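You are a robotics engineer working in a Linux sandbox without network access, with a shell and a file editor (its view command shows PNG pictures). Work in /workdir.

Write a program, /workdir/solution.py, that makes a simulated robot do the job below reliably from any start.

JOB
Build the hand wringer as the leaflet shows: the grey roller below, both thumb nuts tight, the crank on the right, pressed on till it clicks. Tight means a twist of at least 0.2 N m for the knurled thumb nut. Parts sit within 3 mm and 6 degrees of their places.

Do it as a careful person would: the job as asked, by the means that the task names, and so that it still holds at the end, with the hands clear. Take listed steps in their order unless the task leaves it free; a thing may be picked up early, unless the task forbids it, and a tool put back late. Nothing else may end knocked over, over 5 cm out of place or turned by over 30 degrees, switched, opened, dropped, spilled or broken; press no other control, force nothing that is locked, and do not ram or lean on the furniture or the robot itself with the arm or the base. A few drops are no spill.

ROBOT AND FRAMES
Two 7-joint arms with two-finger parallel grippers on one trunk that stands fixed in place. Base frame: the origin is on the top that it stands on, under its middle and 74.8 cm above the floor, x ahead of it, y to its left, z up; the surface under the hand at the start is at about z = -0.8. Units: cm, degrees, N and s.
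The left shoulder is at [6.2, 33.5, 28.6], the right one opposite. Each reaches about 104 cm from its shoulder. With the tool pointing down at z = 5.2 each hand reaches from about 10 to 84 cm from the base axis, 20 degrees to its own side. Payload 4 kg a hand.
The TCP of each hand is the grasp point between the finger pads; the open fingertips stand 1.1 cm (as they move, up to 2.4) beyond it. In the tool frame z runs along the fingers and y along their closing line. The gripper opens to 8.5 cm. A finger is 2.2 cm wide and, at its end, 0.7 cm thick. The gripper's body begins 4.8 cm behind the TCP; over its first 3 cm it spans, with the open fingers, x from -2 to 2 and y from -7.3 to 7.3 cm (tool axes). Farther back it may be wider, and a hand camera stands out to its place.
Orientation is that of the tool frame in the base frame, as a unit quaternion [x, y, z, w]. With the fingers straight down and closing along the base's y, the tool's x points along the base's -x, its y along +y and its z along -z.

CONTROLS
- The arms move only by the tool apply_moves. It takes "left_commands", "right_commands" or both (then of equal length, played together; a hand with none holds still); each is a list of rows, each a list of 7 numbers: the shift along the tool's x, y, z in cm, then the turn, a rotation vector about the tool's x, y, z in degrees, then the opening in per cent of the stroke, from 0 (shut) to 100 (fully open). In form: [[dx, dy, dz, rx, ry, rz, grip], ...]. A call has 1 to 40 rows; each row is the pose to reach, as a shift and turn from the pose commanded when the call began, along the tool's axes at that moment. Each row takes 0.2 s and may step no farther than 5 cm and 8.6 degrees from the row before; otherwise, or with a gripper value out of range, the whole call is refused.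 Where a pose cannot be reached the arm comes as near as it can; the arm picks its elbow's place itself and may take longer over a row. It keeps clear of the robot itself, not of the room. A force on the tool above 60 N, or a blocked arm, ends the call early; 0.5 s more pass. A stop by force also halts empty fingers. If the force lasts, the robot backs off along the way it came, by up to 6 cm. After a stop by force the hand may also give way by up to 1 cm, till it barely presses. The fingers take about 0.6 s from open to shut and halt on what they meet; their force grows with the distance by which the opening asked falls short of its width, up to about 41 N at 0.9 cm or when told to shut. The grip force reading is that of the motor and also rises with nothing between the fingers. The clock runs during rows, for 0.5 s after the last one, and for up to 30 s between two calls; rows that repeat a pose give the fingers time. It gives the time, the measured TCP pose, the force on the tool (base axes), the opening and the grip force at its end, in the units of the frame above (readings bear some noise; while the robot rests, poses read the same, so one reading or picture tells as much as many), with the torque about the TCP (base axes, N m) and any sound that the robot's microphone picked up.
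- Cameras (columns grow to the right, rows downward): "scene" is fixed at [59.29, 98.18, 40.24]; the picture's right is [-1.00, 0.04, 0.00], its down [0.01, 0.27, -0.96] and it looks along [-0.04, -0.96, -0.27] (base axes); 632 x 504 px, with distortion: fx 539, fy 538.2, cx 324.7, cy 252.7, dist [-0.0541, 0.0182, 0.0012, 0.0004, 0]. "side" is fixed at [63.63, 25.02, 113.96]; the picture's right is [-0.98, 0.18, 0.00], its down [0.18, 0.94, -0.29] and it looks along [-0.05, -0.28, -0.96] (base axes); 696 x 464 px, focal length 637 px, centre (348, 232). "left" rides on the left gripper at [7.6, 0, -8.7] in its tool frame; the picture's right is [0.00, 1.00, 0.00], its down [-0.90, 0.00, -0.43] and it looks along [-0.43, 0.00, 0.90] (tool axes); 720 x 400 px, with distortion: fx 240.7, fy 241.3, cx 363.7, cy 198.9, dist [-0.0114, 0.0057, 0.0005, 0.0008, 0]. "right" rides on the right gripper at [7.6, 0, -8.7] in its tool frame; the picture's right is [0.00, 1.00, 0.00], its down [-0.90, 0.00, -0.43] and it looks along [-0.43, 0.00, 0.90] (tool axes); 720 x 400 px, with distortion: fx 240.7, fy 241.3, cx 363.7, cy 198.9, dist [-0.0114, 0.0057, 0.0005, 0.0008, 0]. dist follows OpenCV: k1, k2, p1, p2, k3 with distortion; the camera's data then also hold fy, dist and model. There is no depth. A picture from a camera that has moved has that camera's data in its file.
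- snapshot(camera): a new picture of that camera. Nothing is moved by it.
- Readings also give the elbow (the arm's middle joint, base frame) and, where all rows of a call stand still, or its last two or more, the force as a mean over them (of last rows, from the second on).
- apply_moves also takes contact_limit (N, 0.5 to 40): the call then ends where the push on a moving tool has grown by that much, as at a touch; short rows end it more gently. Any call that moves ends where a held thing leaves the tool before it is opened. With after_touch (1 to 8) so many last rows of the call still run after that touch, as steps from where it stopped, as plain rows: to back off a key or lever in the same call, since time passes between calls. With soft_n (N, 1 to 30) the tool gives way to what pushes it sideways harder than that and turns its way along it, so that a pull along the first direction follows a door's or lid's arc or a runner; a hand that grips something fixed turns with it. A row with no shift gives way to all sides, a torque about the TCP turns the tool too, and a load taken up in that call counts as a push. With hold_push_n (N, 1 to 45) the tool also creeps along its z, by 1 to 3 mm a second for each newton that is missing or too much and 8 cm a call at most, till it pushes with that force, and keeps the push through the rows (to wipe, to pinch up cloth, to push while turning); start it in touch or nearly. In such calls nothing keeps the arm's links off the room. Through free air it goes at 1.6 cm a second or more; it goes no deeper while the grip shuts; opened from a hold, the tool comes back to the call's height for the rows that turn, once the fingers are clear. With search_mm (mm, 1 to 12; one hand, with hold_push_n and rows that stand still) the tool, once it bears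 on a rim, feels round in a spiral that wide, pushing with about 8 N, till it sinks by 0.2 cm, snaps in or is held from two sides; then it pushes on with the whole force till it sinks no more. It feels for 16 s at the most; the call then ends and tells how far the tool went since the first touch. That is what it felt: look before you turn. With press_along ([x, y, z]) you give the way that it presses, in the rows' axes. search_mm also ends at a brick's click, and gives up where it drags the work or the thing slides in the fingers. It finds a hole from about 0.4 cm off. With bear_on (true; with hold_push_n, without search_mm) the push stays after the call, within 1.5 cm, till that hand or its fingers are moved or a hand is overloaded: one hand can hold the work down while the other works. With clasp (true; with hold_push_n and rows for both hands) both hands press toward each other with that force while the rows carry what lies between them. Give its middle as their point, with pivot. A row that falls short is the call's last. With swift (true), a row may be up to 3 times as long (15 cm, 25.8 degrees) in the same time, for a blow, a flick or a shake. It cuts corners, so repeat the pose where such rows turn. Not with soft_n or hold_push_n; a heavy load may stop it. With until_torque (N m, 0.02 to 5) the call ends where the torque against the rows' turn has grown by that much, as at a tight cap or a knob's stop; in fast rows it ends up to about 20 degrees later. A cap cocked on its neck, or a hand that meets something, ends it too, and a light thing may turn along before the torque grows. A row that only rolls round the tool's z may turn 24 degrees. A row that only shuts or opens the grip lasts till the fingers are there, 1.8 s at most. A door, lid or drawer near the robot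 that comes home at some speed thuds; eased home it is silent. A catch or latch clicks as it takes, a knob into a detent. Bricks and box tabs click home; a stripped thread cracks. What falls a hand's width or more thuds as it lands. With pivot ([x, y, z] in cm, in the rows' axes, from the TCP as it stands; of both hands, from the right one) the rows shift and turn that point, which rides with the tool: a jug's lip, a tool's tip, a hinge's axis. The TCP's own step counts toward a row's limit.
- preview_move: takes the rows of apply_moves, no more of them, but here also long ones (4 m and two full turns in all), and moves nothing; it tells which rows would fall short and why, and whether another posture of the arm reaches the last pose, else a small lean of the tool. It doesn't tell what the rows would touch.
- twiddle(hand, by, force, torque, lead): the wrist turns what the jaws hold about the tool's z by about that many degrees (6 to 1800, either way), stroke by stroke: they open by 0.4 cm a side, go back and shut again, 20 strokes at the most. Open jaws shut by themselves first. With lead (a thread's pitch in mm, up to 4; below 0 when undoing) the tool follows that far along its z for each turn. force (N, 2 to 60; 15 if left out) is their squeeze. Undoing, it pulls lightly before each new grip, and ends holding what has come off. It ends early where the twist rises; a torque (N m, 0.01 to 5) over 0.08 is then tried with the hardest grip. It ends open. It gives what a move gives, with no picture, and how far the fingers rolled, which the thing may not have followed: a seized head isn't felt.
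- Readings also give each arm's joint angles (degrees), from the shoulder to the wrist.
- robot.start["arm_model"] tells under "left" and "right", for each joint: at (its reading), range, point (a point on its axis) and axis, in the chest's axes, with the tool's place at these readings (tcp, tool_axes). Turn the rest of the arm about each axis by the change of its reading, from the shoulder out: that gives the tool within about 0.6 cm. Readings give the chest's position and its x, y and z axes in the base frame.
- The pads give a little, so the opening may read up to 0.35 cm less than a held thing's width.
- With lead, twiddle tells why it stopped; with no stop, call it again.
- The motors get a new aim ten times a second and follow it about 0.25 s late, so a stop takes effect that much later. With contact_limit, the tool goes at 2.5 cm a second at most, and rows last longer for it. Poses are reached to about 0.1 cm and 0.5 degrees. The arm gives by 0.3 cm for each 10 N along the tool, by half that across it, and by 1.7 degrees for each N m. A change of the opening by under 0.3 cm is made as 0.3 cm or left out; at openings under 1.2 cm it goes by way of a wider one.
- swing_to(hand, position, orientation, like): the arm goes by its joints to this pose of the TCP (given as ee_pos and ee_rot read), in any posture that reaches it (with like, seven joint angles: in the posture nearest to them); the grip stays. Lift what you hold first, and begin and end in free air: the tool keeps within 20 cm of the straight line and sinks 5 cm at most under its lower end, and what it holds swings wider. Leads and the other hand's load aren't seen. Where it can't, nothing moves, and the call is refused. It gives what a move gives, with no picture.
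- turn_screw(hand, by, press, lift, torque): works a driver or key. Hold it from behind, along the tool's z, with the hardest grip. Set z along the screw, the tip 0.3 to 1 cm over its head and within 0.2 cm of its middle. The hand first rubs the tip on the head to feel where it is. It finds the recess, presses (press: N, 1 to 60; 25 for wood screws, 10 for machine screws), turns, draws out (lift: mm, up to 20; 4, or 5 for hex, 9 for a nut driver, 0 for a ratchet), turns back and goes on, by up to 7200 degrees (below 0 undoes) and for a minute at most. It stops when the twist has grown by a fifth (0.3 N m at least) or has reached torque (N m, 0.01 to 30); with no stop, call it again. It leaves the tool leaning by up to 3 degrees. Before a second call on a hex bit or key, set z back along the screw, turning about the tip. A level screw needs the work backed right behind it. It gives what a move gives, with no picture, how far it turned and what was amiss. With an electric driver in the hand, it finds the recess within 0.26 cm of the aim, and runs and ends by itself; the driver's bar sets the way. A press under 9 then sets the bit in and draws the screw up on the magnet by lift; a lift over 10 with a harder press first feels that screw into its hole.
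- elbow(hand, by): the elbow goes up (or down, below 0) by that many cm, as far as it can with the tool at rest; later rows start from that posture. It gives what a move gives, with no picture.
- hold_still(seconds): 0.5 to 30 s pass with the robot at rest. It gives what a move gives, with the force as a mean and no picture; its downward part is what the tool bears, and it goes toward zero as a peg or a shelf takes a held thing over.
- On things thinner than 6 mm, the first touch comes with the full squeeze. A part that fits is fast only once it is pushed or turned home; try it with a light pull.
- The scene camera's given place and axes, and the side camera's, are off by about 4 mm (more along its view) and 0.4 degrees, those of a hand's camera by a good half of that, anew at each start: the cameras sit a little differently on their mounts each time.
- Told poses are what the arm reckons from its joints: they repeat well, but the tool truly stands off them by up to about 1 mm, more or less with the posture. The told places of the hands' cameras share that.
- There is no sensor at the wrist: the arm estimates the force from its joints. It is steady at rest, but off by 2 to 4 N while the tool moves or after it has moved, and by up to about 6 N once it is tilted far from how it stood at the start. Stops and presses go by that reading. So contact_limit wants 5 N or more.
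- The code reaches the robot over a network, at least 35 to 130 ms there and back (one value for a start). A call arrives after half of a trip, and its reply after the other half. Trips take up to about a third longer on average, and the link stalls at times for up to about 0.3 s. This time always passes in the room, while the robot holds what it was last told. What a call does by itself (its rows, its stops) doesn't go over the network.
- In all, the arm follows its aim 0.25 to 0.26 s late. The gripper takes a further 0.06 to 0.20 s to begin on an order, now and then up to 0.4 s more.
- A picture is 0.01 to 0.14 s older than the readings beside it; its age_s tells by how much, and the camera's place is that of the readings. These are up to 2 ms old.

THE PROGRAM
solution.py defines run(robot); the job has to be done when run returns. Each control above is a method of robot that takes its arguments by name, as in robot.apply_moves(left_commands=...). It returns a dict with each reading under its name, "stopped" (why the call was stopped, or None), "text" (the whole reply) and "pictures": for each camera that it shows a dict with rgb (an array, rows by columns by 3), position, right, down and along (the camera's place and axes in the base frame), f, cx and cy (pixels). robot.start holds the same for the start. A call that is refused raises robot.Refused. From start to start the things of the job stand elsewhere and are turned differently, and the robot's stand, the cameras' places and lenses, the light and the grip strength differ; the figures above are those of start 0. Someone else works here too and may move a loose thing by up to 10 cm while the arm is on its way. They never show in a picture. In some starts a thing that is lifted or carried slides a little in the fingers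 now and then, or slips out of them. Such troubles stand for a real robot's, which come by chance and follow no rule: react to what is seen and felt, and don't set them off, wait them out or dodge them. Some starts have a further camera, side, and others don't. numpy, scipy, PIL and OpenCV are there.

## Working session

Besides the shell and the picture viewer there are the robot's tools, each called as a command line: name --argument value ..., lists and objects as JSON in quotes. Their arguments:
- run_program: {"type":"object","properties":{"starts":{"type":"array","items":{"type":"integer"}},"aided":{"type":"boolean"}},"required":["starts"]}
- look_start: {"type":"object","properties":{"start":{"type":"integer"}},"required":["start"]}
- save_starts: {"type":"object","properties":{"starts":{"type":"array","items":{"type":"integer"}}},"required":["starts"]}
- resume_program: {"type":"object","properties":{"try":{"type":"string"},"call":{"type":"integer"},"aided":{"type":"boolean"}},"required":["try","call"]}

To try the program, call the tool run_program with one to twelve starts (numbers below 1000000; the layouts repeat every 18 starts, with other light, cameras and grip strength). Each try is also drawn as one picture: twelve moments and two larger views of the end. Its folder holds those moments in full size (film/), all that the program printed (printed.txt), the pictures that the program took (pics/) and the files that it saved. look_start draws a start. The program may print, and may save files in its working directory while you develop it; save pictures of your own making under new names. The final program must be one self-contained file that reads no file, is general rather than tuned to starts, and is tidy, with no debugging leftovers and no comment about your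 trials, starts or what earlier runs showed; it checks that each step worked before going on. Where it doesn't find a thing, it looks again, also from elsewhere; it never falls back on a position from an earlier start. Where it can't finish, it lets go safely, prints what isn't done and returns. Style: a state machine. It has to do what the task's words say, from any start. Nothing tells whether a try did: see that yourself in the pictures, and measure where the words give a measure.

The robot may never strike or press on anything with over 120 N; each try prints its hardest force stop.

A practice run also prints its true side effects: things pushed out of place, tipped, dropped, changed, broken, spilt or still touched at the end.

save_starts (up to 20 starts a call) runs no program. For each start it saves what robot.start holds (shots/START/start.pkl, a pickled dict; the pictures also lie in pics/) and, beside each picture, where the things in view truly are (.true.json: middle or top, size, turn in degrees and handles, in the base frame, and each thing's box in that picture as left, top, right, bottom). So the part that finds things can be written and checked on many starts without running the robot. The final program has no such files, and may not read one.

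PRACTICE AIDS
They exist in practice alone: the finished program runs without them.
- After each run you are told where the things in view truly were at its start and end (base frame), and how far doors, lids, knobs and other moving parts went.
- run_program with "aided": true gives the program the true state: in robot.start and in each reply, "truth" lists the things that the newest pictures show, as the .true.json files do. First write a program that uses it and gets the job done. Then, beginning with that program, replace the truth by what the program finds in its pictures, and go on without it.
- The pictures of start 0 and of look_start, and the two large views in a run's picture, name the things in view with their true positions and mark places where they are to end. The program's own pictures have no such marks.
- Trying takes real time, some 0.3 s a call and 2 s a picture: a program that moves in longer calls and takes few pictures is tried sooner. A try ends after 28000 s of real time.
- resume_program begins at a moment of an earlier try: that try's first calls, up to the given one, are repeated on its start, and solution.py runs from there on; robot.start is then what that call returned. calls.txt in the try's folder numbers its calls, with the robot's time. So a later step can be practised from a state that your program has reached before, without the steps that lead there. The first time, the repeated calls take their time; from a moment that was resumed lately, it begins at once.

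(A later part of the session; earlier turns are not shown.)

```bash
cd /workdir && cat src/50_arms.py src/55_plan.py src/58_scout.py
```

```text
# ---------------------------------------------------------------- moving the arms

DOWN = turn("y", 180)
AT_REST = {hand: shift(22, side * 50, 42) @ turn("z", 180) @ DOWN for hand, side in zip(HANDS, (1, -1))}
NO_SPHERES = np.zeros((0, 4))


def other(hand):
    return HANDS[1 - HANDS.index(hand)]


class Arms:
    """The robot's two arms and its cameras: readings, straight moves and planned travel."""

    MARGIN = 1.5

    def __init__(self, robot):
        self.robot, self.reading = robot, robot.start
        chest = pose(np.array(robot.start["chest axes"]).T, robot.start["chest position"])
        self.kinematics = {hand: Kinematics(robot.start["arm_model"][hand], chest) for hand in HANDS}
        self.asked = {hand: FULL_OPENING for hand in HANDS}
        self.corrections = {camera: np.eye(4) for camera in (*HANDS, "scene", "side")}
        self.gains = {camera: np.ones(3) for camera in self.corrections}
        self.random = np.random.default_rng(0)

    def tool(self, hand):
        return pose(Rotation.from_quat(self.reading[f"{hand}_ee_rot"]).as_matrix(), self.reading[f"{hand}_ee_pos"])

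    def joints(self, hand):
        return np.array(self.reading[f"{hand}_joint angles"])

    def opening(self, hand):
        return self.reading[f"{hand}_opening"]

    def force(self, hand):
        return np.array(self.reading[f"{hand}_force"])

    def body(self, hand):
        """A few large spheres (x, y, z, radius) over an arm as it stands."""
        coarse = np.array([(0, -3.5, -2, 4.5), (0, 3.5, -2, 4.5), (0, 0, -8, 7.5), (5, 0, -13, 7), (0, 0, -23, 5.5)])
        (centres,), radii = self.kinematics[hand].spheres(self.joints(hand), coarse)
        return np.c_[centres, radii]

    def view(self, camera, picture=None):
        picture = picture or self.robot.snapshot(camera=camera)["pictures"][camera]
        view = View(camera, picture, self.corrections[camera], self.gains[camera])
        for hand in HANDS:
            if hand == camera:
                view.mask_gripper(self.tool(hand), self.opening(hand))
            else:
                (centres,), radii = self.kinematics[hand].spheres(self.joints(hand), hand_spheres(self.opening(hand)))
                view.mask_spheres(centres, radii)
        return view

    def call(self, control, **arguments):
        """Runs one of the robot's controls; returns why it stopped early, if it did."""
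        try:
            self.reading = getattr(self.robot, control)(**arguments)
        except self.robot.Refused as refusal:
            raise Setback(f"{control} was refused: {refusal}") from refusal
        return self.reading["stopped"]

    def play(self, hand, tools, opening=None, **options):
        """Plays one row for each tool pose, with one opening or one a row; returns why that stopped early, if it did."""
        openings = np.clip(np.resize(self.asked[hand] if opening is None else opening, len(tools)), 0, FULL_OPENING)
        self.asked[hand] = openings[-1]
        for first in range(0, len(tools), 40):
            steps = inverse(tools[first - 1] if first else self.tool(hand)) @ np.array(tools[first:first + 40])
            rows = np.c_[steps[:, :3, 3], np.degrees(rotation_vector(steps)), 100 * openings[first:first + 40] / FULL_OPENING]
            stopped = self.call("apply_moves", **{f"{hand}_commands": rows.round(4).tolist()}, **options)
            distance, angle = apart(self.tool(hand), tools[first + len(steps) - 1])
            if stopped or ("out of reach" in self.reading["text"] and (distance > 0.4 or angle > 2)):
                return stopped or "out of reach"
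        return None

    def move(self, hand, *ends, step=4.5, **options):
        return self.play(hand, line(self.tool(hand), ends, step), **options)

    def nudge_both(self, offsets):
        """Shifts the two hands at once, each by its small offset, with the fingers shut."""
        rows = {f"{hand}_commands": [[*(share * offset @ self.tool(hand)[:3, :3]), 0, 0, 0, 0] for share in (0.3, 0.7, 1, 1)]
                for hand, offset in offsets.items()}
        return self.call("apply_moves", **rows)

    def set_fingers(self, hand, opening):
        return self.play(hand, [self.tool(hand)], opening)

    def travel(self, hand, goal, obstacles, on_tool, then=(), opening=None):
        """Takes the tool to the goal round the obstacles, in a posture that can go on through the poses of then."""
        merit, tools, postures = -np.inf, None, None
        for route in self._routes(hand, goal, obstacles, on_tool, line(goal, then, 2.0)):
            if route[0] > merit:
                merit, tools, postures = route
            if merit >= self.MARGIN:
                break
        if postures is None:
            raise Setback(f"there is no clear way for the {hand} arm")
        if tools is None:
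            self.play(hand, [self.tool(hand)], opening)
            for joints, tool in zip(postures, self.kinematics[hand].forward(postures)[0]):
                if self.call("swing_to", hand=hand, position=tool[:3, 3].tolist(), like=joints.tolist(),
                             orientation=Rotation.from_matrix(tool[:3, :3]).as_quat().tolist()):
                    raise Setback(f"the {hand} arm was stopped: {self.reading['stopped']}")
            tools = line(self.tool(hand), [goal])
        stopped = self.play(hand, tools, opening)
        distance, angle = apart(self.tool(hand), goal)
        if stopped or distance > 0.8 or angle > 3:
            raise Setback(f"the {hand} arm fell short by {distance:.1f} cm: {stopped or 'out of reach'}")

    def _routes(self, hand, goal, obstacles, on_tool, then):
        """Ways as (merit, tool poses, postures); without tool poses where rows would lead to a poor posture."""
        kinematics, start = self.kinematics[hand], self.joints(hand)
        (ends,), (awkward,) = kinematics.postures(goal)
        slack = kinematics.slack(ends)
        costs = awkward + np.abs(ends - start).max(axis=1) / 120 + np.maximum(15 - slack, 0) / 4
        for index in [i for i in np.argsort(costs) if slack[i] > 0][:6]:
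            onward = kinematics.follow(ends[index], [goal, *then])
            if onward is None or obstacles.clearance(*kinematics.spheres(onward, NO_SPHERES)).min() < 0.3:
                continue
            for corners in self._detours(kinematics, start, onward[0]):
                path = np.vstack([np.linspace(a, b, int(np.abs(b - a).max()) + 2) for a, b in itertools.pairwise(corners)])
                margin = self._margin(kinematics, path, obstacles, on_tool, (0, -1))
                if margin < 0.4:
                    continue
                tools = self._rows(self.tool(hand), kinematics.forward(path)[0], goal)
                taken = kinematics.follow(start, tools + then)
                postures = np.array([b for a, b in itertools.pairwise(corners) if b is not a])
                if taken is not None and self._margin(kinematics, [start, *taken], obstacles, NO_SPHERES, (0,)) > 0.3:
                    yield margin, tools, postures
                yield margin - 1, None, postures
                if margin >= self.MARGIN:
                    break

    def _detours(self, kinematics, start, end):
        """Rows of postures from start to end: straight, then over ever greater heights, then by random ways."""
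        yield [start, end]
        for height in (14, 21, 28, 35, 42):
            raised = [self._raised(kinematics, joints, height) for joints in (start, end)]
            yield [start, *raised, end]
        for _ in range(30):
            height = self.random.uniform(15, 40)
            raised = [self._raised(kinematics, joints, height) for joints in (start, end)]
            middle = np.mean(raised, axis=0) + self.random.normal(0, [25, 20, 15, 20, 15, 20, 40])
            if kinematics.slack(middle) > 5:
                yield [start, raised[0], middle, raised[1], end]

    @staticmethod
    def _raised(kinematics, joints, height):
        """The posture with the tool lifted to a height, drawn in toward the shoulder as far as that needs."""
        tool = kinematics.forward(joints)[0][0]
        lift = height - tool[2, 3]
        inward = unit((kinematics.shoulder - tool[:3, 3]) * [1, 1, 0])
        for pull in (0, 0.25, 0.5, 1.0) if lift > 0 else ():
            taken = kinematics.follow(joints, line(tool, [shift(*(lift * (UP + pull * inward))) @ tool], 8))
            if taken is not None and kinematics.slack(taken[-1]) > 3:
                return taken[-1]
        return joints

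    def _margin(self, kinematics, path, obstacles, on_tool, ends):
        """The gap that a path keeps; it may shrink toward the given ends, where the hand is meant to be near things."""
        centres, radii = kinematics.spheres(path, on_tool)
        gaps = obstacles.clearance(centres, radii, self.MARGIN + 0.2)
        excused = [gaps[end] - 0.15 + 0.15 * np.linalg.norm(centres[:, 0] - centres[end, 0], axis=1) for end in ends]
        return gaps[gaps < np.min(excused, axis=0)].min(initial=self.MARGIN)

    @staticmethod
    def _rows(start, tools, goal):
        """Thins a dense path out to the longest steps that a row allows."""
        kept = [start]
        for tool, following in zip(tools, [*tools[1:], goal]):
            distance, angle = apart(kept[-1], following)
            if distance > 4.8 or angle > 8.4:
                kept.append(tool)
        return line(start, [*kept[1:], goal], 4.9, 8.5)



# ---------------------------------------------------------------- choosing grasps

# A way to pinch a part: axes whose y is the closing line, how wide it is there, where, how far the fingertips reach
# past that point, how unwelcome that pinch is, and whether the part can be fitted with it.
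Pinch = namedtuple("Pinch", "axes width centre overlap cost fitting")
ALONG_X, ALONG_Y, ALONG_Z = turn("z", 90), np.eye(4), turn("x", 90)
ASKEW = lying("x", -20, 20)
ROLLER_PINCHES = [Pinch(ALONG_Y, 4.0, (x, 0, 0), 0.9, abs(x) / 4, True) for x in (-3.5, -2, 0, 2, 3.5)]
PINCHES = {
    "liner": [Pinch(ALONG_X, 2.3, (0, 0, 6.9), 0.8, 0, True),
              *(Pinch(ALONG_X, 2.3, (0, 0, z), 0.8, 0.2, False) for z in (1.3, 4.1)),
              *(Pinch(ALONG_Y, 3.4, (0, 0, z), 0.2, 1, False) for z in (1.3, 6.9)),
              Pinch(ALONG_Y, 3.4, (0, 0, 4.1), 0.3, 0.5, False),
              *(Pinch(axes @ skew, width + 0.3, (0, 0, 4.1), 0.0, 5, False)
                for axes, width in ((ALONG_X, 2.3), (ALONG_Y, 3.4)) for skew in lying("z", -15, 15))],
    "block": [Pinch(ALONG_X, 2.3, (0, 0, 2.48), 0.5, 0, True), Pinch(ALONG_Y, 3.4, (0, 0, 2.48), 0.4, 0.5, False),
              *(Pinch(axes, 0.95, (0, 0, 4.4), 0.5, 1.5, False) for axes in lying("z", 0, 45, 90, 135))],
    "spring": [Pinch(ALONG_X, 1.9, (0, 0, 1.3), 0.7, 0, True), Pinch(ALONG_X, 1.9, (0, 0, 1.1), 0.0, 1, False)],
    "nut": [Pinch(ALONG_X, 2.58, (0, 0, 1.15), 0.65, 0, True), Pinch(ALONG_X, 2.58, (0, 0, 1.2), 0.3, 1, False)],
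    "bar": [*(Pinch(ALONG_Y, 1.6, (x, 0, 1.7), overlap, abs(x) / 8 + cost, True)
              for x in (-2.5, 0, 2.5) for overlap, cost in ((0.7, 0), (0.2, 1))),
            *(Pinch(skew, 2.1, (0, 0, 1.8), 0.3, 4, False) for skew in ASKEW),
            Pinch(ALONG_Y, 2.0, (0, 0, 0.4), 0.5, 1, False), Pinch(ALONG_Z, 2.32, (0, 0, 1.16), 0.6, 1, False)],
    "grey roller": ROLLER_PINCHES,
    "yellow roller": ROLLER_PINCHES,
    "crank": [Pinch(ALONG_Z, 2.36, (2.15, 0, 0), 0.65, 0, True), Pinch(ALONG_Z, 2.36, (1.9, 0, 0), 0.2, 1, True),
              *(Pinch(ALONG_Z @ skew, 2.36, (2.15, 0, 0), 0.3, 2, True) for skew in ASKEW),
              Pinch(ALONG_Y, 2.36, (1.4, 0, 0), 0.5, 0, True), Pinch(ALONG_X, 0.78, (0.39, 0, -3.0), 0.4, 1, False)],
}
PARKING_RESTS = {"liner": lying("x", 0, 90) + lying("y", 90), "nut": lying("x", 0, 90), "bar": lying("x", 0, 90),
                 "crank": RESTS["crank"][0] + lying("y", -90)}
FINGER_PLAY, STROKE = 0.8, 180

Grasp = namedtuple("Grasp", "tool pinch")
Transfer = namedtuple("Transfer", "cost hand thing grasp start goal fitting")


@functools.cache
def grasps(kind):
    """All tool poses, in a part's axes, in which only the finger pads meet it."""
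    itself, found = Obstacles([Thing(kind, np.eye(4))]), []
    for pinch, flip, angle in itertools.product(PINCHES[kind], (0, 180), range(-180, 180, 15)):
        tool = (shift(*pinch.centre) @ pinch.axes @ turn("z", flip) @ DOWN @ turn("y", angle)
                @ shift(z=pinch.overlap - fingertip(pinch.width)))
        way_in = [tool @ shift(z=-back) for back in range(4)]
        if itself.tool_clearance(way_in, hand_spheres(pinch.width + 0.5)).min() > 0.12:
            found.append(Grasp(tool, pinch))
    return found


def twins(kind):
    """Turns that leave a part looking the same."""
    about_z = [turn("z", angle) for angle in range(0, 360, 15 if kind in ROUND else 180)]
    if kind == "spring":
        return about_z + [shift(z=2.2) @ turn("x", 180) @ twin for twin in about_z]
    if kind.endswith("roller"):
        return [twin @ roll for twin in about_z[:1 + (kind == "grey roller")] for roll in lying("x", 0, -12, 12)]
    return about_z[:1] if kind == "crank" else about_z


class Planner:
    """Finds the hand and grasp that take a part to its seat, by way of a place on the board where that is needed."""

    REGRASP, STAND_OFF = 6.0, 6.0

    def __init__(self, scene, arms):
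        self.scene, self.arms = scene, arms
        self.failures = []

    def plan_any(self, things, seat):
        return min((self.plan(thing, seat) for thing in things), key=lambda transfer: transfer.cost)

    def plan(self, thing, seat, held=None):
        """The next transfer of a thing toward its seat; held is the transfer under way, if it is in the fingers."""
        ways = grasps(thing.kind) + ([held.grasp] if held else [])
        picking, starts = self._picking(thing, ways, held)
        fitting, goals = self._costs(thing, ways, self.scene.frame.pose @ seated_poses(seat), seat)
        direct = self._cheapest(thing, ways, picking + fitting, starts, inverse(self.scene.frame.pose) @ goals, True)
        if direct.cost < picking.min() + fitting.min() + self.REGRASP:
            return direct
        parking, parks = self._costs(thing, ways, self._parks(thing))
        extra = self.REGRASP * (2 if thing.kind.endswith("roller") else 1)
        onward = fitting.min(axis=0)
        for _ in range(2):
            from_park = parking + (parking + onward).min(axis=(1, 2), keepdims=True) + extra
            onward = np.minimum(onward, from_park.min(axis=0))
        return min(direct, self._cheapest(thing, ways, picking + from_park, starts, parks, False), key=lambda t: t.cost)

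    def put_down(self, held):
        """A transfer that sets the held thing down where that is easiest."""
        picking, starts = self._picking(held.thing, [held.grasp], held)
        parking, parks = self._costs(held.thing, [held.grasp], self._parks(held.thing))
        return self._cheapest(held.thing, [held.grasp], picking + parking, starts, parks, False)

    def _picking(self, thing, ways, held):
        costs, starts = self._costs(thing, ways, [thing.pose])
        if held:
            costs[:] = np.inf
            costs[0, -1, HANDS.index(held.hand)] = 0
        return costs, starts

    @staticmethod
    def _cheapest(thing, ways, costs, starts, goals, fitting):
        place, way, hand = np.unravel_index(costs.argmin(), costs.shape)
        return Transfer(costs.min(), HANDS[hand], thing, ways[way], starts[0, way, hand], goals[place, way, hand], fitting)

    def _parks(self, thing):
        """Poses in which the thing could rest at the roomiest spots of the board."""
        spots = np.array([self.scene.board.pose @ shift(x, y) for x in range(-30, 31, 2) for y in range(-10, 13, 2)])
        room = Obstacles(self.scene.things(thing)).tool_clearance(spots, np.array([[0, 0, 1.0, 0], [0, 0, 9, 0]]), 10)
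        parks = []
        for _ in range(6):
            spot = spots[room.argmax()]
            room[np.linalg.norm(spots[:, :3, 3] - spot[:3, 3], axis=1) < 10] = -np.inf
            for rest in PARKING_RESTS.get(thing.kind, [np.eye(4)]):
                parks += [spot @ place for place in resting(thing.kind, rest, np.arange(0, 360, 30))]
        return parks

    def _costs(self, thing, ways, places, seat=None):
        """The cost of holding the thing by (place, grasp, hand), and the twin pose of the place that goes with it."""
        scene, poses = self.scene, np.array(places)[:, None] @ twins(thing.kind)
        tools = poses[:, :, None] @ [grasp.tool for grasp in ways]
        raised, rolled, steep = np.moveaxis(np.degrees(np.arcsin(np.clip(tools[..., 2, :3], -1, 1))), -1, 0)
        slant = 90 + steep
        costs = np.where(slant < 63, (slant / 35) ** 2 + np.abs(rolled) / 12, np.inf) + [g.pinch.cost for g in ways]
        things, ground = Obstacles(scene.things(thing), scene.unexplored()), Obstacles(boxes=scene.ground())
        if seat:
            long = thing.shape.radius > 8
            costs += np.abs(raised - 22 * long) / (15 if long else 60)
            costs[..., [not grasp.pinch.fitting for grasp in ways]] = np.inf
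            costs[(slant > 1) & (seat.kind == "nut")] = np.inf
            away = scene.frame.pose[:3, :3] @ way_out(seat) * hover_distance(seat)
        else:
            away = 3 * UP
            if len(places) > 1:
                costs[things.tool_clearance(places, thing.shape.spheres(np.eye(4))) < 1] = np.inf
        widths = np.array([grasp.pinch.width for grasp in ways])
        for width in set(widths):
            chosen = np.isfinite(costs) & (widths == width)
            spheres = hand_spheres(width + FINGER_PLAY)
            spheres[spheres[:, 2] < -9, 3] += 1.5 if seat and seat.kind == "crank" else 0.6
            costs[chosen] += self._tightness(ground.tool_clearance(tools[chosen], spheres, 0.6), 0.18, 0.6)
            chosen &= np.isfinite(costs)
            path = [shift(*(share * away)) @ tools[chosen] for share in np.linspace(0, 1, 8 if seat else 1)]
            path += [tools[chosen] @ shift(z=-back) for back in (2, 4, self.STAND_OFF)]
            costs[chosen] += self._tightness(np.min([things.tool_clearance(p, spheres, 1) for p in path], axis=0), 0.1, 1)
        chosen, both = np.isfinite(costs), np.stack([costs, costs], axis=-1)
        path = (shift(*away) @ tools[chosen], tools[chosen] @ shift(z=-self.STAND_OFF))
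        for index, hand in enumerate(HANDS):
            kinematics = self.arms.kinematics[hand]
            both[chosen, index] += np.max([self.strain(hand, tools[chosen]), *map(kinematics.strain, path)], axis=0)
            if seat and seat.kind == "nut":
                wrist = kinematics.signs[6] * kinematics.postures(tools[chosen], (0,))[0][:, 0, 6]
                both[chosen, index] += np.abs(wrist + STROKE / 2) / 20
            if seat and seat.kind == "crank" and hand == self.backing_hand():
                both[..., index] = np.inf
        return both.min(axis=1), poses[np.arange(len(poses))[:, None, None], both.argmin(axis=1)]

    @staticmethod
    def _tightness(gaps, least, ample):
        return np.where(gaps >= least, 2 * (ample - gaps) / (ample - least), np.inf)

    def strain(self, hand, tools):
        """How hard tool poses are to reach past the tall things and the other arm; those that failed count more."""
        kinematics, idle = self.arms.kinematics[hand], other(hand)
        costs = kinematics.strain(tools)
        within = np.isfinite(costs)
        centres, radii = kinematics.spheres(kinematics.postures(tools[within], (0,))[0][:, 0], NO_SPHERES)
        resting_arm = [(shift(x, y, 60), (7, 7, 25)) for x, y, _ in (self.arms.kinematics[idle].shoulder, AT_REST[idle][:3, 3])]
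        tall = Obstacles([thing for thing in self.scene.things() if thing.shape.high[2] > 15], resting_arm)
        across = -centres[:, -1, 1] * np.sign(kinematics.shoulder[1])
        costs[within] += self._tightness(tall.clearance(centres, radii, 5), 0.8, 5) + np.maximum(across, 0) / 20
        for failed in (tool for failed_hand, tool in self.failures if failed_hand == hand):
            alike = (tools[:, :3, :3] * failed[:3, :3]).sum(axis=(1, 2)) > 1 + 2 * np.cos(np.radians(20))
            costs += 5 * (alike & (np.linalg.norm(tools[:, :3, 3] - failed[:3, 3], axis=1) < 3))
        return costs

    def backing_hand(self):
        """The hand on the frame's left, which takes the push on the crank."""
        return min(HANDS, key=lambda hand: self.arms.kinematics[hand].shoulder @ self.scene.frame.pose[:3, 0])

    def backstop(self):
        """The easiest pose in which the backing hand's shut fingers stand against the left end of the crank's shaft."""
        hand, frame = self.backing_hand(), self.scene.frame.pose
        tools = frame @ [shift(-10.9, 0, 7.9) @ turn("x", sway) @ turn("y", -tilt) @ DOWN @ shift(0.8, 0, -fingertip(0))
                         @ turn("z", roll) for sway, tilt, roll
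                         in lattice(np.arange(-60, 61, 15), np.arange(20, 71, 10), np.arange(0, 360, 90))]
        kinematics, spheres = self.arms.kinematics[hand], hand_spheres(0)
        around = Obstacles(self.scene.things(), self.scene.ground() + self.scene.unexplored())
        between = Obstacles(spheres=self.arms.body(other(hand))).clearance(
            *kinematics.spheres(kinematics.postures(tools, (0,))[0][:, 0], spheres), 6)
        costs = (self.strain(hand, tools) + self._tightness(between, 1.5, 6) + np.abs(tools[:, :3, 2] @ frame[:3, 1])
                 + self._tightness(around.tool_clearance(tools, spheres[spheres[:, 2] < -1.5]), 0.6, 3))
        if np.isinf(costs.min()):
            raise Setback("no hand can back the frame up")
        return tools[costs.argmin()]


# ---------------------------------------------------------------- getting about and looking round

class Scout:
    """Takes one arm at a time through the scene, with the other out of the way, and picks places to look from."""

    def __init__(self, scene, arms, planner):
        self.scene, self.arms, self.planner = scene, arms, planner
        self.samples = {hand: arms.view(hand, arms.robot.start["pictures"][hand]) for hand in HANDS}

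    def obstacles(self, hand, unknown_parts=False):
        boxes = self.scene.ground() + self.scene.unexplored() + [(self.scene.board.pose, (52, 25, 8.5))] * unknown_parts
        return Obstacles(self.scene.things(), boxes, self.arms.body(other(hand)))

    def go(self, hand, goal, opening=None, load=NO_SPHERES, then=(), unknown_parts=False):
        """Travels to a tool pose; one that cannot be reached is avoided from then on."""
        on_tool = np.vstack([hand_spheres(width) for width in (self.arms.opening(hand), opening) if width is not None])
        try:
            self.arms.travel(hand, goal, self.obstacles(hand, unknown_parts), np.vstack([on_tool, load]), then, opening)
        except Setback:
            self.planner.failures.append((hand, then[0] if then else goal))
            raise

    def rest(self, hand):
        if apart(self.arms.tool(hand), AT_REST[hand])[0] > 2:
            self.go(hand, AT_REST[hand])

    def survey(self):
        """Pictures of the whole board and the table round it."""
        board = self.scene.board.pose
        points = carry(board, lattice(np.arange(-50, 45, 4), np.arange(-20, 24, 4), (1,)))
        tools = [board @ shift(x, y, z) @ turn("z", yaw) @ DOWN @ turn("y", tilt) for x, y, z, yaw, tilt
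                 in lattice(np.arange(-40, 41, 10), (-14, -4, 6), (19, 26), np.arange(0, 360, 45), (0, 18))]
        wanted = np.ones(len(points))
        return [view for hand in HANDS for view in self._look_over(hand, np.array(tools), points, wanted, 4, 32)]

    def inspect(self, centre, radius):
        """Close pictures of what lies round a point, from several sides."""
        ring = lathe("z", [(0, radius), (0, radius / 2), (2, 0)], centre, sides=8)
        tools = np.array([shift(*centre) @ turn("z", yaw) @ DOWN @ turn("y", tilt) @ shift(-3, 0, -back) for yaw, tilt, back
                          in lattice(np.arange(0, 360, 20), (-30, -10, 10, 30, 50), (8 + radius / 2, 12 + radius / 2))])
        hand = max(HANDS, key=lambda hand: (self.planner.strain(hand, tools) < 2).mean()
                   + 0.25 * (apart(self.arms.tool(hand), AT_REST[hand])[0] > 2))
        return self._look_over(hand, tools, ring, np.ones(len(ring)), 2 if radius < 6 else 4, 22)

    def _look_over(self, hand, tools, points, wanted, count, near):
        """Takes each picture from where it shows the most of the points that are still wanted."""
        self.rest(other(hand))
        sample, views = self.samples[hand], []
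        costs = self.planner.strain(hand, tools) + self.arms.random.uniform(0, 0.5, len(tools))
        usable = costs < 3
        usable[usable] = self.obstacles(hand, near > 25).tool_clearance(tools[usable], hand_spheres(FULL_OPENING)) > 2
        tools, costs = tools[usable], costs[usable]
        postures = self.arms.kinematics[hand].postures(tools)[0][:, 0]
        eyes = np.array([sample.moved_to(tool).pose[:3, 3] for tool in tools])

        def shown(index, things=()):
            sharpness = np.minimum(1, (near / np.linalg.norm(points - eyes[index], axis=1)) ** 2)
            return in_sight(sample.moved_to(tools[index]), points, things) * sharpness

        gains = np.array([shown(index) for index in range(len(tools))])
        for _ in range(min(count + 3, len(tools))):
            effort = 0.02 * costs + np.abs(postures - self.arms.joints(hand)).max(axis=1) / 2500
            leading = np.argsort(effort - gains @ wanted / wanted.sum())[:25]
            gains[leading] = [shown(index, self.scene.things()) for index in leading]
            index = leading[(effort - gains @ wanted / wanted.sum())[leading].argmin()]
            costs[np.linalg.norm(eyes - eyes[index], axis=1) < 12] += 10
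            try:
                self.go(hand, tools[index], FULL_OPENING, unknown_parts=near > 25)
            except Setback as setback:
                print(f"looking from elsewhere: {setback}")
                continue
            wanted *= 1 - 0.6 * gains[index]
            views.append(self.arms.view(hand))
            if len(views) == count:
                break
        if not views:
            raise Setback(f"the {hand} arm found no place to look from")
        return views
```

```bash
cd /workdir && cat src/30_view.py src/35_fit.py
```

```text
# ---------------------------------------------------------------- pictures

def sample(image, pixels):
    """Interpolated values of an image at an array of (column, row) places."""
    flat = np.float32(pixels).reshape(-1, 2)
    padded = np.pad(flat, ((0, 256 - len(flat) % 256), (0, 0))).reshape(-1, 256, 2)
    values = cv2.remap(image, padded, None, cv2.INTER_LINEAR, borderMode=cv2.BORDER_REPLICATE)
    return values.reshape(-1, *image.shape[2:])[:len(flat)].reshape(*np.shape(pixels)[:-1], *image.shape[2:])


class Lens:
    """Projection of one picture; its pose is the camera's told place times the mount's correction."""

    def __init__(self, picture, correction):
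        axes = Rotation.from_matrix(np.array([picture[k] for k in ("right", "down", "along")]).T).as_matrix()
        self.told = pose(axes, picture["position"])
        self.pose = self.told @ correction
        self.focal = np.array([picture["f"], picture.get("fy", picture["f"])])
        self.centre = np.array([picture["cx"], picture["cy"]]) - 0.5
        self.distortion = picture.get("dist", np.zeros(5))
        self.size = np.array(picture["rgb"].shape[1::-1])

    def project(self, points):
        local = carry(inverse(self.pose), points)
        depth = np.maximum(local[..., 2], 1e-3)
        x, y = np.clip(local[..., 0] / depth, -2.5, 2.5), np.clip(local[..., 1] / depth, -2.5, 2.5)
        k1, k2, p1, p2, k3 = self.distortion
        r2 = x * x + y * y
        swell = 1 + r2 * (k1 + r2 * (k2 + r2 * k3))
        return np.stack([x * swell + 2 * p1 * x * y + p2 * (r2 + 2 * x * x),
                         y * swell + 2 * p2 * x * y + p1 * (r2 + 2 * y * y)], axis=-1) * self.focal + self.centre

    def slopes(self, points):
        """How each point's pixel moves as the point moves along the base's axes: (point, column or row, axis)."""
        pixels = self.project(points[:, None] + 0.01 * np.eye(4, 3))
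        return np.swapaxes(pixels[:, :3] - pixels[:, 3:], 1, 2) / 0.01

    def within(self, pixels, margin=3):
        return ((pixels > margin) & (pixels < self.size - 1 - margin)).all(axis=-1)


def ramp(values, low, high):
    return np.clip((values - low) / (high - low), 0, 1)


def finger_solids(opening):
    """Convex solids in the tool frame that cover what a hand's camera sees of its own gripper."""
    half, tip = opening / 2, fingertip(opening)
    solids = ([box(1.1, (half, half + 0.7), (tip - 3.8, tip - 0.3)), box(0.8, (half, half + 0.7), (tip,))],
              [box(0.85, (half + 0.5, half + 1.35), (tip - 4.5, tip - 0.6))],
              [box(1.35, (half, half + 1.7), (tip - 6, tip - 3.8)), box(1.35, (half + 3.3,), (tip - 6, tip - 4.5))],
              [box(1.95, (half - 0.1, half + 1.4), (tip - 5.2,)), box(1.95, (0.5, 2.2), (-8,))],
              [box(1.3, (half + 1.5, half + 3.3), (tip - 5,)), box(1.3, (4.5, 7.4), (-8,))])
    return [s for solid in solids for s in mirrored(solid, "y")] + [box(3.5, 3.0, (-8, -6.9))]


class View(Lens):
    """A picture with its colour classes, its edges, and the pixels that the robot itself does not cover."""

    BINS = 8

    def __init__(self, camera, picture, correction, gains):
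        super().__init__(picture, correction)
        self.camera = camera
        self.raw = picture["rgb"]
        self.clear = np.ones(self.raw.shape[:2], np.uint8)
        self.tool = self.opening = None
        self.balance(gains)

    def balance(self, gains):
        self.image = cv2.GaussianBlur(np.float32(self.raw) * np.float32(gains), (0, 0), 0.7)
        self._paints, self._edges = {}, {}

    def mask_gripper(self, tool, opening):
        self.tool, self.opening = tool, opening
        for solid in finger_solids(opening):
            outline = cv2.convexHull(np.int32(self.project(carry(tool, solid)).round()))
            cv2.fillConvexPoly(self.clear, outline, 0)
            cv2.polylines(self.clear, [outline], True, 0, 4)

    def mask_spheres(self, centres, radii):
        depths = carry(inverse(self.pose), centres)[:, 2]
        for pixel, depth, radius in zip(self.project(centres), depths, radii):
            if depth > radius:
                cv2.circle(self.clear, np.int32(pixel).tolist(), int(self.focal[0] * radius / depth) + 2, 0, -1)

    def unmasked(self):
        whole = copy.copy(self)
        whole.clear = np.ones_like(self.clear)
        return whole

    def moved_to(self, tool):
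        """The same hand camera with its tool elsewhere, to tell what it would see from there."""
        moved = copy.copy(self)
        moved.pose = tool @ inverse(self.tool) @ self.pose
        return moved

    def shows(self, pixels):
        return self.within(pixels) & (self.look_up(self.clear, pixels) > 0)

    def look_up(self, chart, pixels, *more):
        columns, rows = (np.clip((pixels[..., i] + 0.5).astype(np.int32), 0, self.size[i] - 1) for i in (0, 1))
        return chart[(rows, columns, *more)]

    def paint(self, name):
        """For each pixel, how much it looks like that material, from 0 to 1."""
        if name not in self._paints:
            self._paints[name] = np.float32(self._classify(name))
        return self._paints[name]

    def _classify(self, name):
        """Colours are judged against the board, which the gains make mid grey."""
        smooth = cv2.GaussianBlur(self.image, (0, 0), 0.8) + 3
        bright = smooth[..., 1] / 128
        red, blue = np.log(smooth[..., 0] / smooth[..., 1]), np.log(smooth[..., 2] / smooth[..., 1])
        plain = ramp(np.abs(red + blue), 0.22, 0.12)
        if name == "green":
            return ramp(red, -0.1, -0.24)
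        if name == "red":
            return ramp(red + 0.4 * blue, 0.3, 0.5)
        if name == "gold":
            return ramp(-blue - red, 0.12, 0.3) * ramp(red, -0.1, 0) * ramp(blue, -0.2, -0.35)
        if name == "wood":
            return ramp(red - blue, 0.2, 0.3) * plain
        if name == "board":
            return ramp(np.hypot(red, blue), 0.12, 0.04) * ramp(bright, 0.3, 0.5)
        if name == "slate":
            return ramp(blue, 0.015, 0.06) * ramp(bright, 1.0, 0.8) * ramp(np.abs(red), 0.15, 0.08)
        if name == "white":
            pale = np.maximum(ramp(red - blue, 0.015, 0.06) * ramp(bright, 0.3, 0.5), ramp(bright, 1.3, 1.5))
            return pale * ramp(red - blue, 0.27, 0.18) * plain
        spread = cv2.GaussianBlur(np.abs(self.image[..., 1] - cv2.GaussianBlur(self.image[..., 1], (0, 0), 2.5)), (0, 0), 2)
        return ramp(spread, 2.5, 8) * ramp(red - blue, 0.15, 0.05) * ramp(red, -0.15, -0.05)

    def edges(self, slack):
        """Edge strength from 0 to 1 for each of BINS directions, spread over slack pixels."""
        if slack not in self._edges:
            dx, dy = (cv2.Sobel(self.image, -1, *order, scale=1 / 8) for order in ((1, 0), (0, 1)))
            xx, xy, yy = (cv2.GaussianBlur(cv2.transform(a * b, np.ones((1, 3))), (0, 0), 0.7)
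                          for a, b in ((dx, dx), (dx, dy), (dy, dy)))
            layers = []
            for angle in np.arange(self.BINS) * 2 * np.pi / self.BINS:
                along = np.sqrt(np.maximum(float(np.cos(angle)) * (xx - yy) + float(2 * np.sin(angle)) * xy, 0))
                strength = along / (along + 5) * along ** 2 / (xx + yy + 3)
                layers.append(cv2.GaussianBlur(strength, (0, 0), slack) if slack else strength)
            self._edges[slack] = np.stack(layers, axis=-1).astype(np.float16)
        return self._edges[slack]


# ---------------------------------------------------------------- fitting shapes to pictures

class Thing:
    """Something in the room, the pose that it is believed to have, and how well pictures have borne that out."""

    def __init__(self, kind, place):
        self.kind, self.shape, self.pose, self.score = kind, SHAPES[kind], place, 0.0

    @property
    def middle(self):
        return carry(self.pose, self.shape.middle)

    def hides(self, view, points, behind=0.0):
        """Whether the thing covers the points, or those that lie so much farther along the same rays."""
        eye, local = (carry(inverse(self.pose), p) for p in (view.pose[:3, 3], points))
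        return self.shape.hides(eye, local + behind * unit(local - eye))

    def overlaps(self, other):
        return (other.shape.distances(carry(inverse(other.pose) @ self.pose, self.shape.inner)) < 0.1).mean() > 0.15


def best(*things):
    return max(things, key=lambda thing: thing.score)


def in_sight(view, points, others):
    shown = view.shows(view.project(points))
    for thing in others:
        if shown.any():
            shown[shown] = ~thing.hides(view, points[shown])
    return shown


class Outline:
    """The edges of a thing as one picture should show them; their normals point out of the thing."""

    def __init__(self, thing, view, others=(), most=1500):
        shape, others = thing.shape, [other for other in others if other is not thing]
        eye = carry(inverse(thing.pose), view.pose[:3, 3])
        seen, rim, thinning = shape.edges_seen(eye, most)
        shown = in_sight(view, carry(thing.pose, np.vstack([shape.points[seen], shape.inner])), others)
        self.inner = carry(thing.pose, shape.inner[shown[len(seen):]])
        self.share = shown[:len(seen)].mean() if len(seen) else 0.0
        seen, rim = seen[shown[:len(seen)]], rim[shown[:len(seen)]]
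        local, tangents = shape.points[seen], shape.tangents[seen]
        outward = unit(np.cross(tangents, local - eye))
        outward *= np.where((outward * (shape.normal_a + shape.normal_b)[seen]).sum(1) < 0, -1, 1)[:, None]
        beside = local + outward * (3.2 / view.focal[0] * carry(inverse(view.pose) @ thing.pose, local)[:, 2:])
        rim[rim] = np.isinf(shape.entry(eye, beside[rim])[0])
        self.view, self.paint, self.rim, self.outer = view, shape.paints[0], rim, carry(thing.pose, beside[rim])
        self.points = carry(thing.pose, local)
        self.pixels, self.slopes = view.project(self.points), view.slopes(self.points)
        along, out = ((self.slopes @ (v @ thing.pose[:3, :3].T)[..., None])[..., 0] for v in (tangents, outward))
        self.normals = unit(along)[:, ::-1] * [1, -1]
        self.normals *= np.where((self.normals * out).sum(1) < 0, -1, 1)[:, None]
        self.lengths = np.linalg.norm(along, axis=1) * shape.lengths[seen] * thinning
        self.bins = np.int32(np.arctan2(*self.normals.T[::-1]) / np.pi * View.BINS + View.BINS + 0.5) % View.BINS

    def matches(self, reach):
        """For each edge sample, how many pixels outward the likeliest edge lies, and how distinct it is."""
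        steps = np.arange(-reach - 1.5, reach + 1.51, 0.5)
        places = self.pixels[:, None] + steps[:, None] * self.normals[:, None]
        aside = (self.normals[:, ::-1] * [1, -1])[:, None]
        profiles = sample(self.view.image, np.array([places - aside, places, places + aside]))
        across = np.linalg.norm((profiles[:, :, 2:] - profiles[:, :, :-2]).mean(axis=0), axis=-1)
        along = np.linalg.norm(profiles[2] - profiles[0], axis=-1)[:, 2:-2] / 2
        before, at, after = across[:, :-2], across[:, 1:-1], across[:, 2:]
        distinct = at ** 2 / (at ** 2 + 2 * along ** 2 + 30) * ((at >= before) & (at > after))
        best = (distinct * at ** 0.25 * np.exp(-1.4 * (steps[2:-2] / reach) ** 2)).argmax(axis=1)
        before, at, after, distinct = (a[np.arange(len(best)), best] for a in (before, at, after, distinct))
        return steps[2:-2][best] + np.clip((after - before) / (2 * at - before - after + 1e-6), -1, 1) / 4, distinct

    def equations(self, reach):
        """Each sample's miss in pixels and its weight in a least-squares fit."""
        misses, distinct = self.matches(reach)
        weights = distinct * np.minimum(self.lengths / 4, 1.5) * np.where(self.rim, 1, 0.6)
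        return misses, weights / (1 + (misses / (0.4 * reach)) ** 2) * (1.5 / reach)

    def rates(self, axes):
        """How the samples' pixels move outward with shifts along and turns about the given axes."""
        pulls = (self.normals[:, None] @ self.slopes)[:, 0] @ axes[:3, :3]
        return np.c_[pulls, np.cross(carry(inverse(axes), self.points), pulls)]

    def colour(self, offsets):
        """How well the thing's colour fills the outline and ends there, for each offset of the thing."""
        chart = self.view.paint(self.paint)
        inside, outside = (self.view.look_up(chart, self._shifted(points, offsets)).mean(axis=1) if len(points) else 0.3
                           for points in (self.inner, self.outer))
        return inside - outside

    def scan(self, offsets, slack):
        """A rough agreement with the picture for each offset of the thing."""
        edges = self.view.look_up(self.view.edges(slack), self._shifted(self.points, offsets), self.bins)
        return np.float32(edges) @ self._importance() + 0.3 * self.colour(offsets)

    def agreement(self):
        """From about 0 where the picture shows nothing of the kind to 1 where every edge is in its place."""
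        misses, distinct = self.matches(2.0)
        edges = (np.sqrt(distinct) * np.exp(-0.5 * (misses / 0.8) ** 2)) @ self._importance()
        return 0.7 * edges + 0.3 * np.mean(self.colour(np.zeros((1, 3))))

    def _importance(self):
        """The edges within the outline count nearly as much as the outline, however few they are."""
        totals = np.where(self.rim, self.lengths @ self.rim, self.lengths @ ~self.rim)
        weights = self.lengths / (totals + 0.1 * self.lengths.sum())
        return weights / weights.sum()

    def _shifted(self, points, offsets):
        moves = np.float32(offsets) @ np.float32(self.view.slopes(points)).reshape(-1, 3).T
        return moves.reshape(len(offsets), -1, 2) + np.float32(self.view.project(points))


def outlines(thing, views, others=(), most=1500):
    drawn = (Outline(thing, view, others, most) for view in views)
    return [outline for outline in drawn if len(outline.points) > 5]


def agreement(thing, views, others=()):
    """How well the pictures bear out a thing's pose; it counts for less where none of them shows much of it."""
    drawn = outlines(thing, views, others)
    if not drawn:
        return 0.0
    mean = np.average([o.agreement() for o in drawn], weights=[o.lengths.sum() ** 2 for o in drawn])
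    return mean * min(1.0, 0.4 + 2 * max(o.share for o in drawn))


def stiffness(spread):
    """Weights that hold a fit near its first guess, from spreads in cm and in degrees."""
    return 1 / np.r_[spread[:3], np.radians(spread[3:])] ** 2


def fit(kind, guess, views, others, spread, axes=None, reaches=(4, 3, 3, 2, 2, 1.5)):
    """A thing moved from a guessed pose onto the pictures' edges, by about the spread along and about the axes."""
    thing = Thing(kind, guess)
    axes = shift(*thing.middle) if axes is None else axes
    first, hold, step = inverse(axes) @ thing.pose, np.diag(stiffness(spread)), np.zeros(6)
    if kind in SPIN_AXIS:
        spin = first[:3, SPIN_AXIS[kind]]
        hold[3:, 3:] += 1e8 * np.outer(spin, spin)
    for reach in reaches:
        normal, pull = hold.copy(), -hold @ step
        for outline in outlines(thing, views, others):
            (misses, weights), rates = outline.equations(reach), outline.rates(axes)
            normal += rates.T @ (weights[:, None] * rates)
            pull += rates.T @ (weights * misses)
        step += np.linalg.solve(normal, pull)
        thing.pose = axes @ nudge(step) @ first
    thing.score = agreement(thing, views, others)
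    return thing


def lattice(*axes):
    return np.stack(np.meshgrid(*axes, indexing="ij"), axis=-1).reshape(-1, len(axes))


def pad_strips(view):
    """The grey strips on the finger pads, which tie a hand's camera to its gripper."""
    return [Thing("pad strip", view.tool @ shift(0, side * (view.opening / 2 + 0.435), fingertip(view.opening)))
            for side in (-1, 1)]


def mount_offset(views):
    """Roughly how far a hand's camera sits off its told place, along its own axes."""
    offsets = lattice(np.linspace(-0.6, 0.6, 21), np.linspace(-0.6, 0.6, 21), np.linspace(-1, 1, 21))
    scores = -0.05 * (offsets ** 2).sum(axis=1)
    for view in views[:3]:
        whole = view.unmasked()
        whole.pose = view.told
        for strip in pad_strips(view):
            scores += Outline(strip, whole).scan(-offsets @ view.told[:3, :3].T, 1.0)
    return offsets[scores.argmax()]


def calibrate(things, views, corrections, spread=(2, 2, 1, 0.02, 0.02, 10)):
    """Fits things that stand level, the hand cameras' mounts and each picture's own small offset all at once."""
    hold = np.concatenate([stiffness([0.3] * 3 + [0.15] * 3)] * 2 + [stiffness([0.03] * 3 + [0.04] * 3)] * len(views)
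                          + [stiffness(spread)] * len(things))
    steps, firsts = np.zeros((len(hold) // 6, 6)), [thing.pose for thing in things]
    steps[:2, :3] = [mount_offset([view for view in views if view.camera == hand]) for hand in HANDS]
    for reach in (*np.repeat((8, 6, 4, 3, 2, 1.5), 3), None):
        corrections.update(zip(HANDS, map(nudge, steps)))
        for view, step in zip(views, steps[2:]):
            view.pose = view.told @ corrections[view.camera] @ nudge(step)
        for thing, first, step in zip(things, firsts, steps[2 + len(views):]):
            thing.pose = first @ nudge(step)
        if reach is None:
            return
        normal, pull = np.diag(hold), -hold * steps.ravel()
        for index, view in enumerate(views):
            for thing in (*things, *pad_strips(view)):
                for outline in outlines(thing, [view if thing in things else view.unmasked()], things):
                    misses, weights = outline.equations(reach if thing in things else min(reach, 3))
                    rates = np.zeros((len(misses), *steps.shape))
                    rates[:, HANDS.index(view.camera)] = -outline.rates(view.pose)
                    if thing in things:
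                        rates[:, 2 + index] = -outline.rates(view.pose)
                        rates[:, 2 + len(views) + things.index(thing)] = outline.rates(thing.pose)
                    rates = rates.reshape(len(misses), -1)
                    normal += rates.T @ (weights[:, None] * rates)
                    pull += rates.T @ (weights * misses)
        steps += np.linalg.solve(normal, pull).reshape(-1, 6)
```

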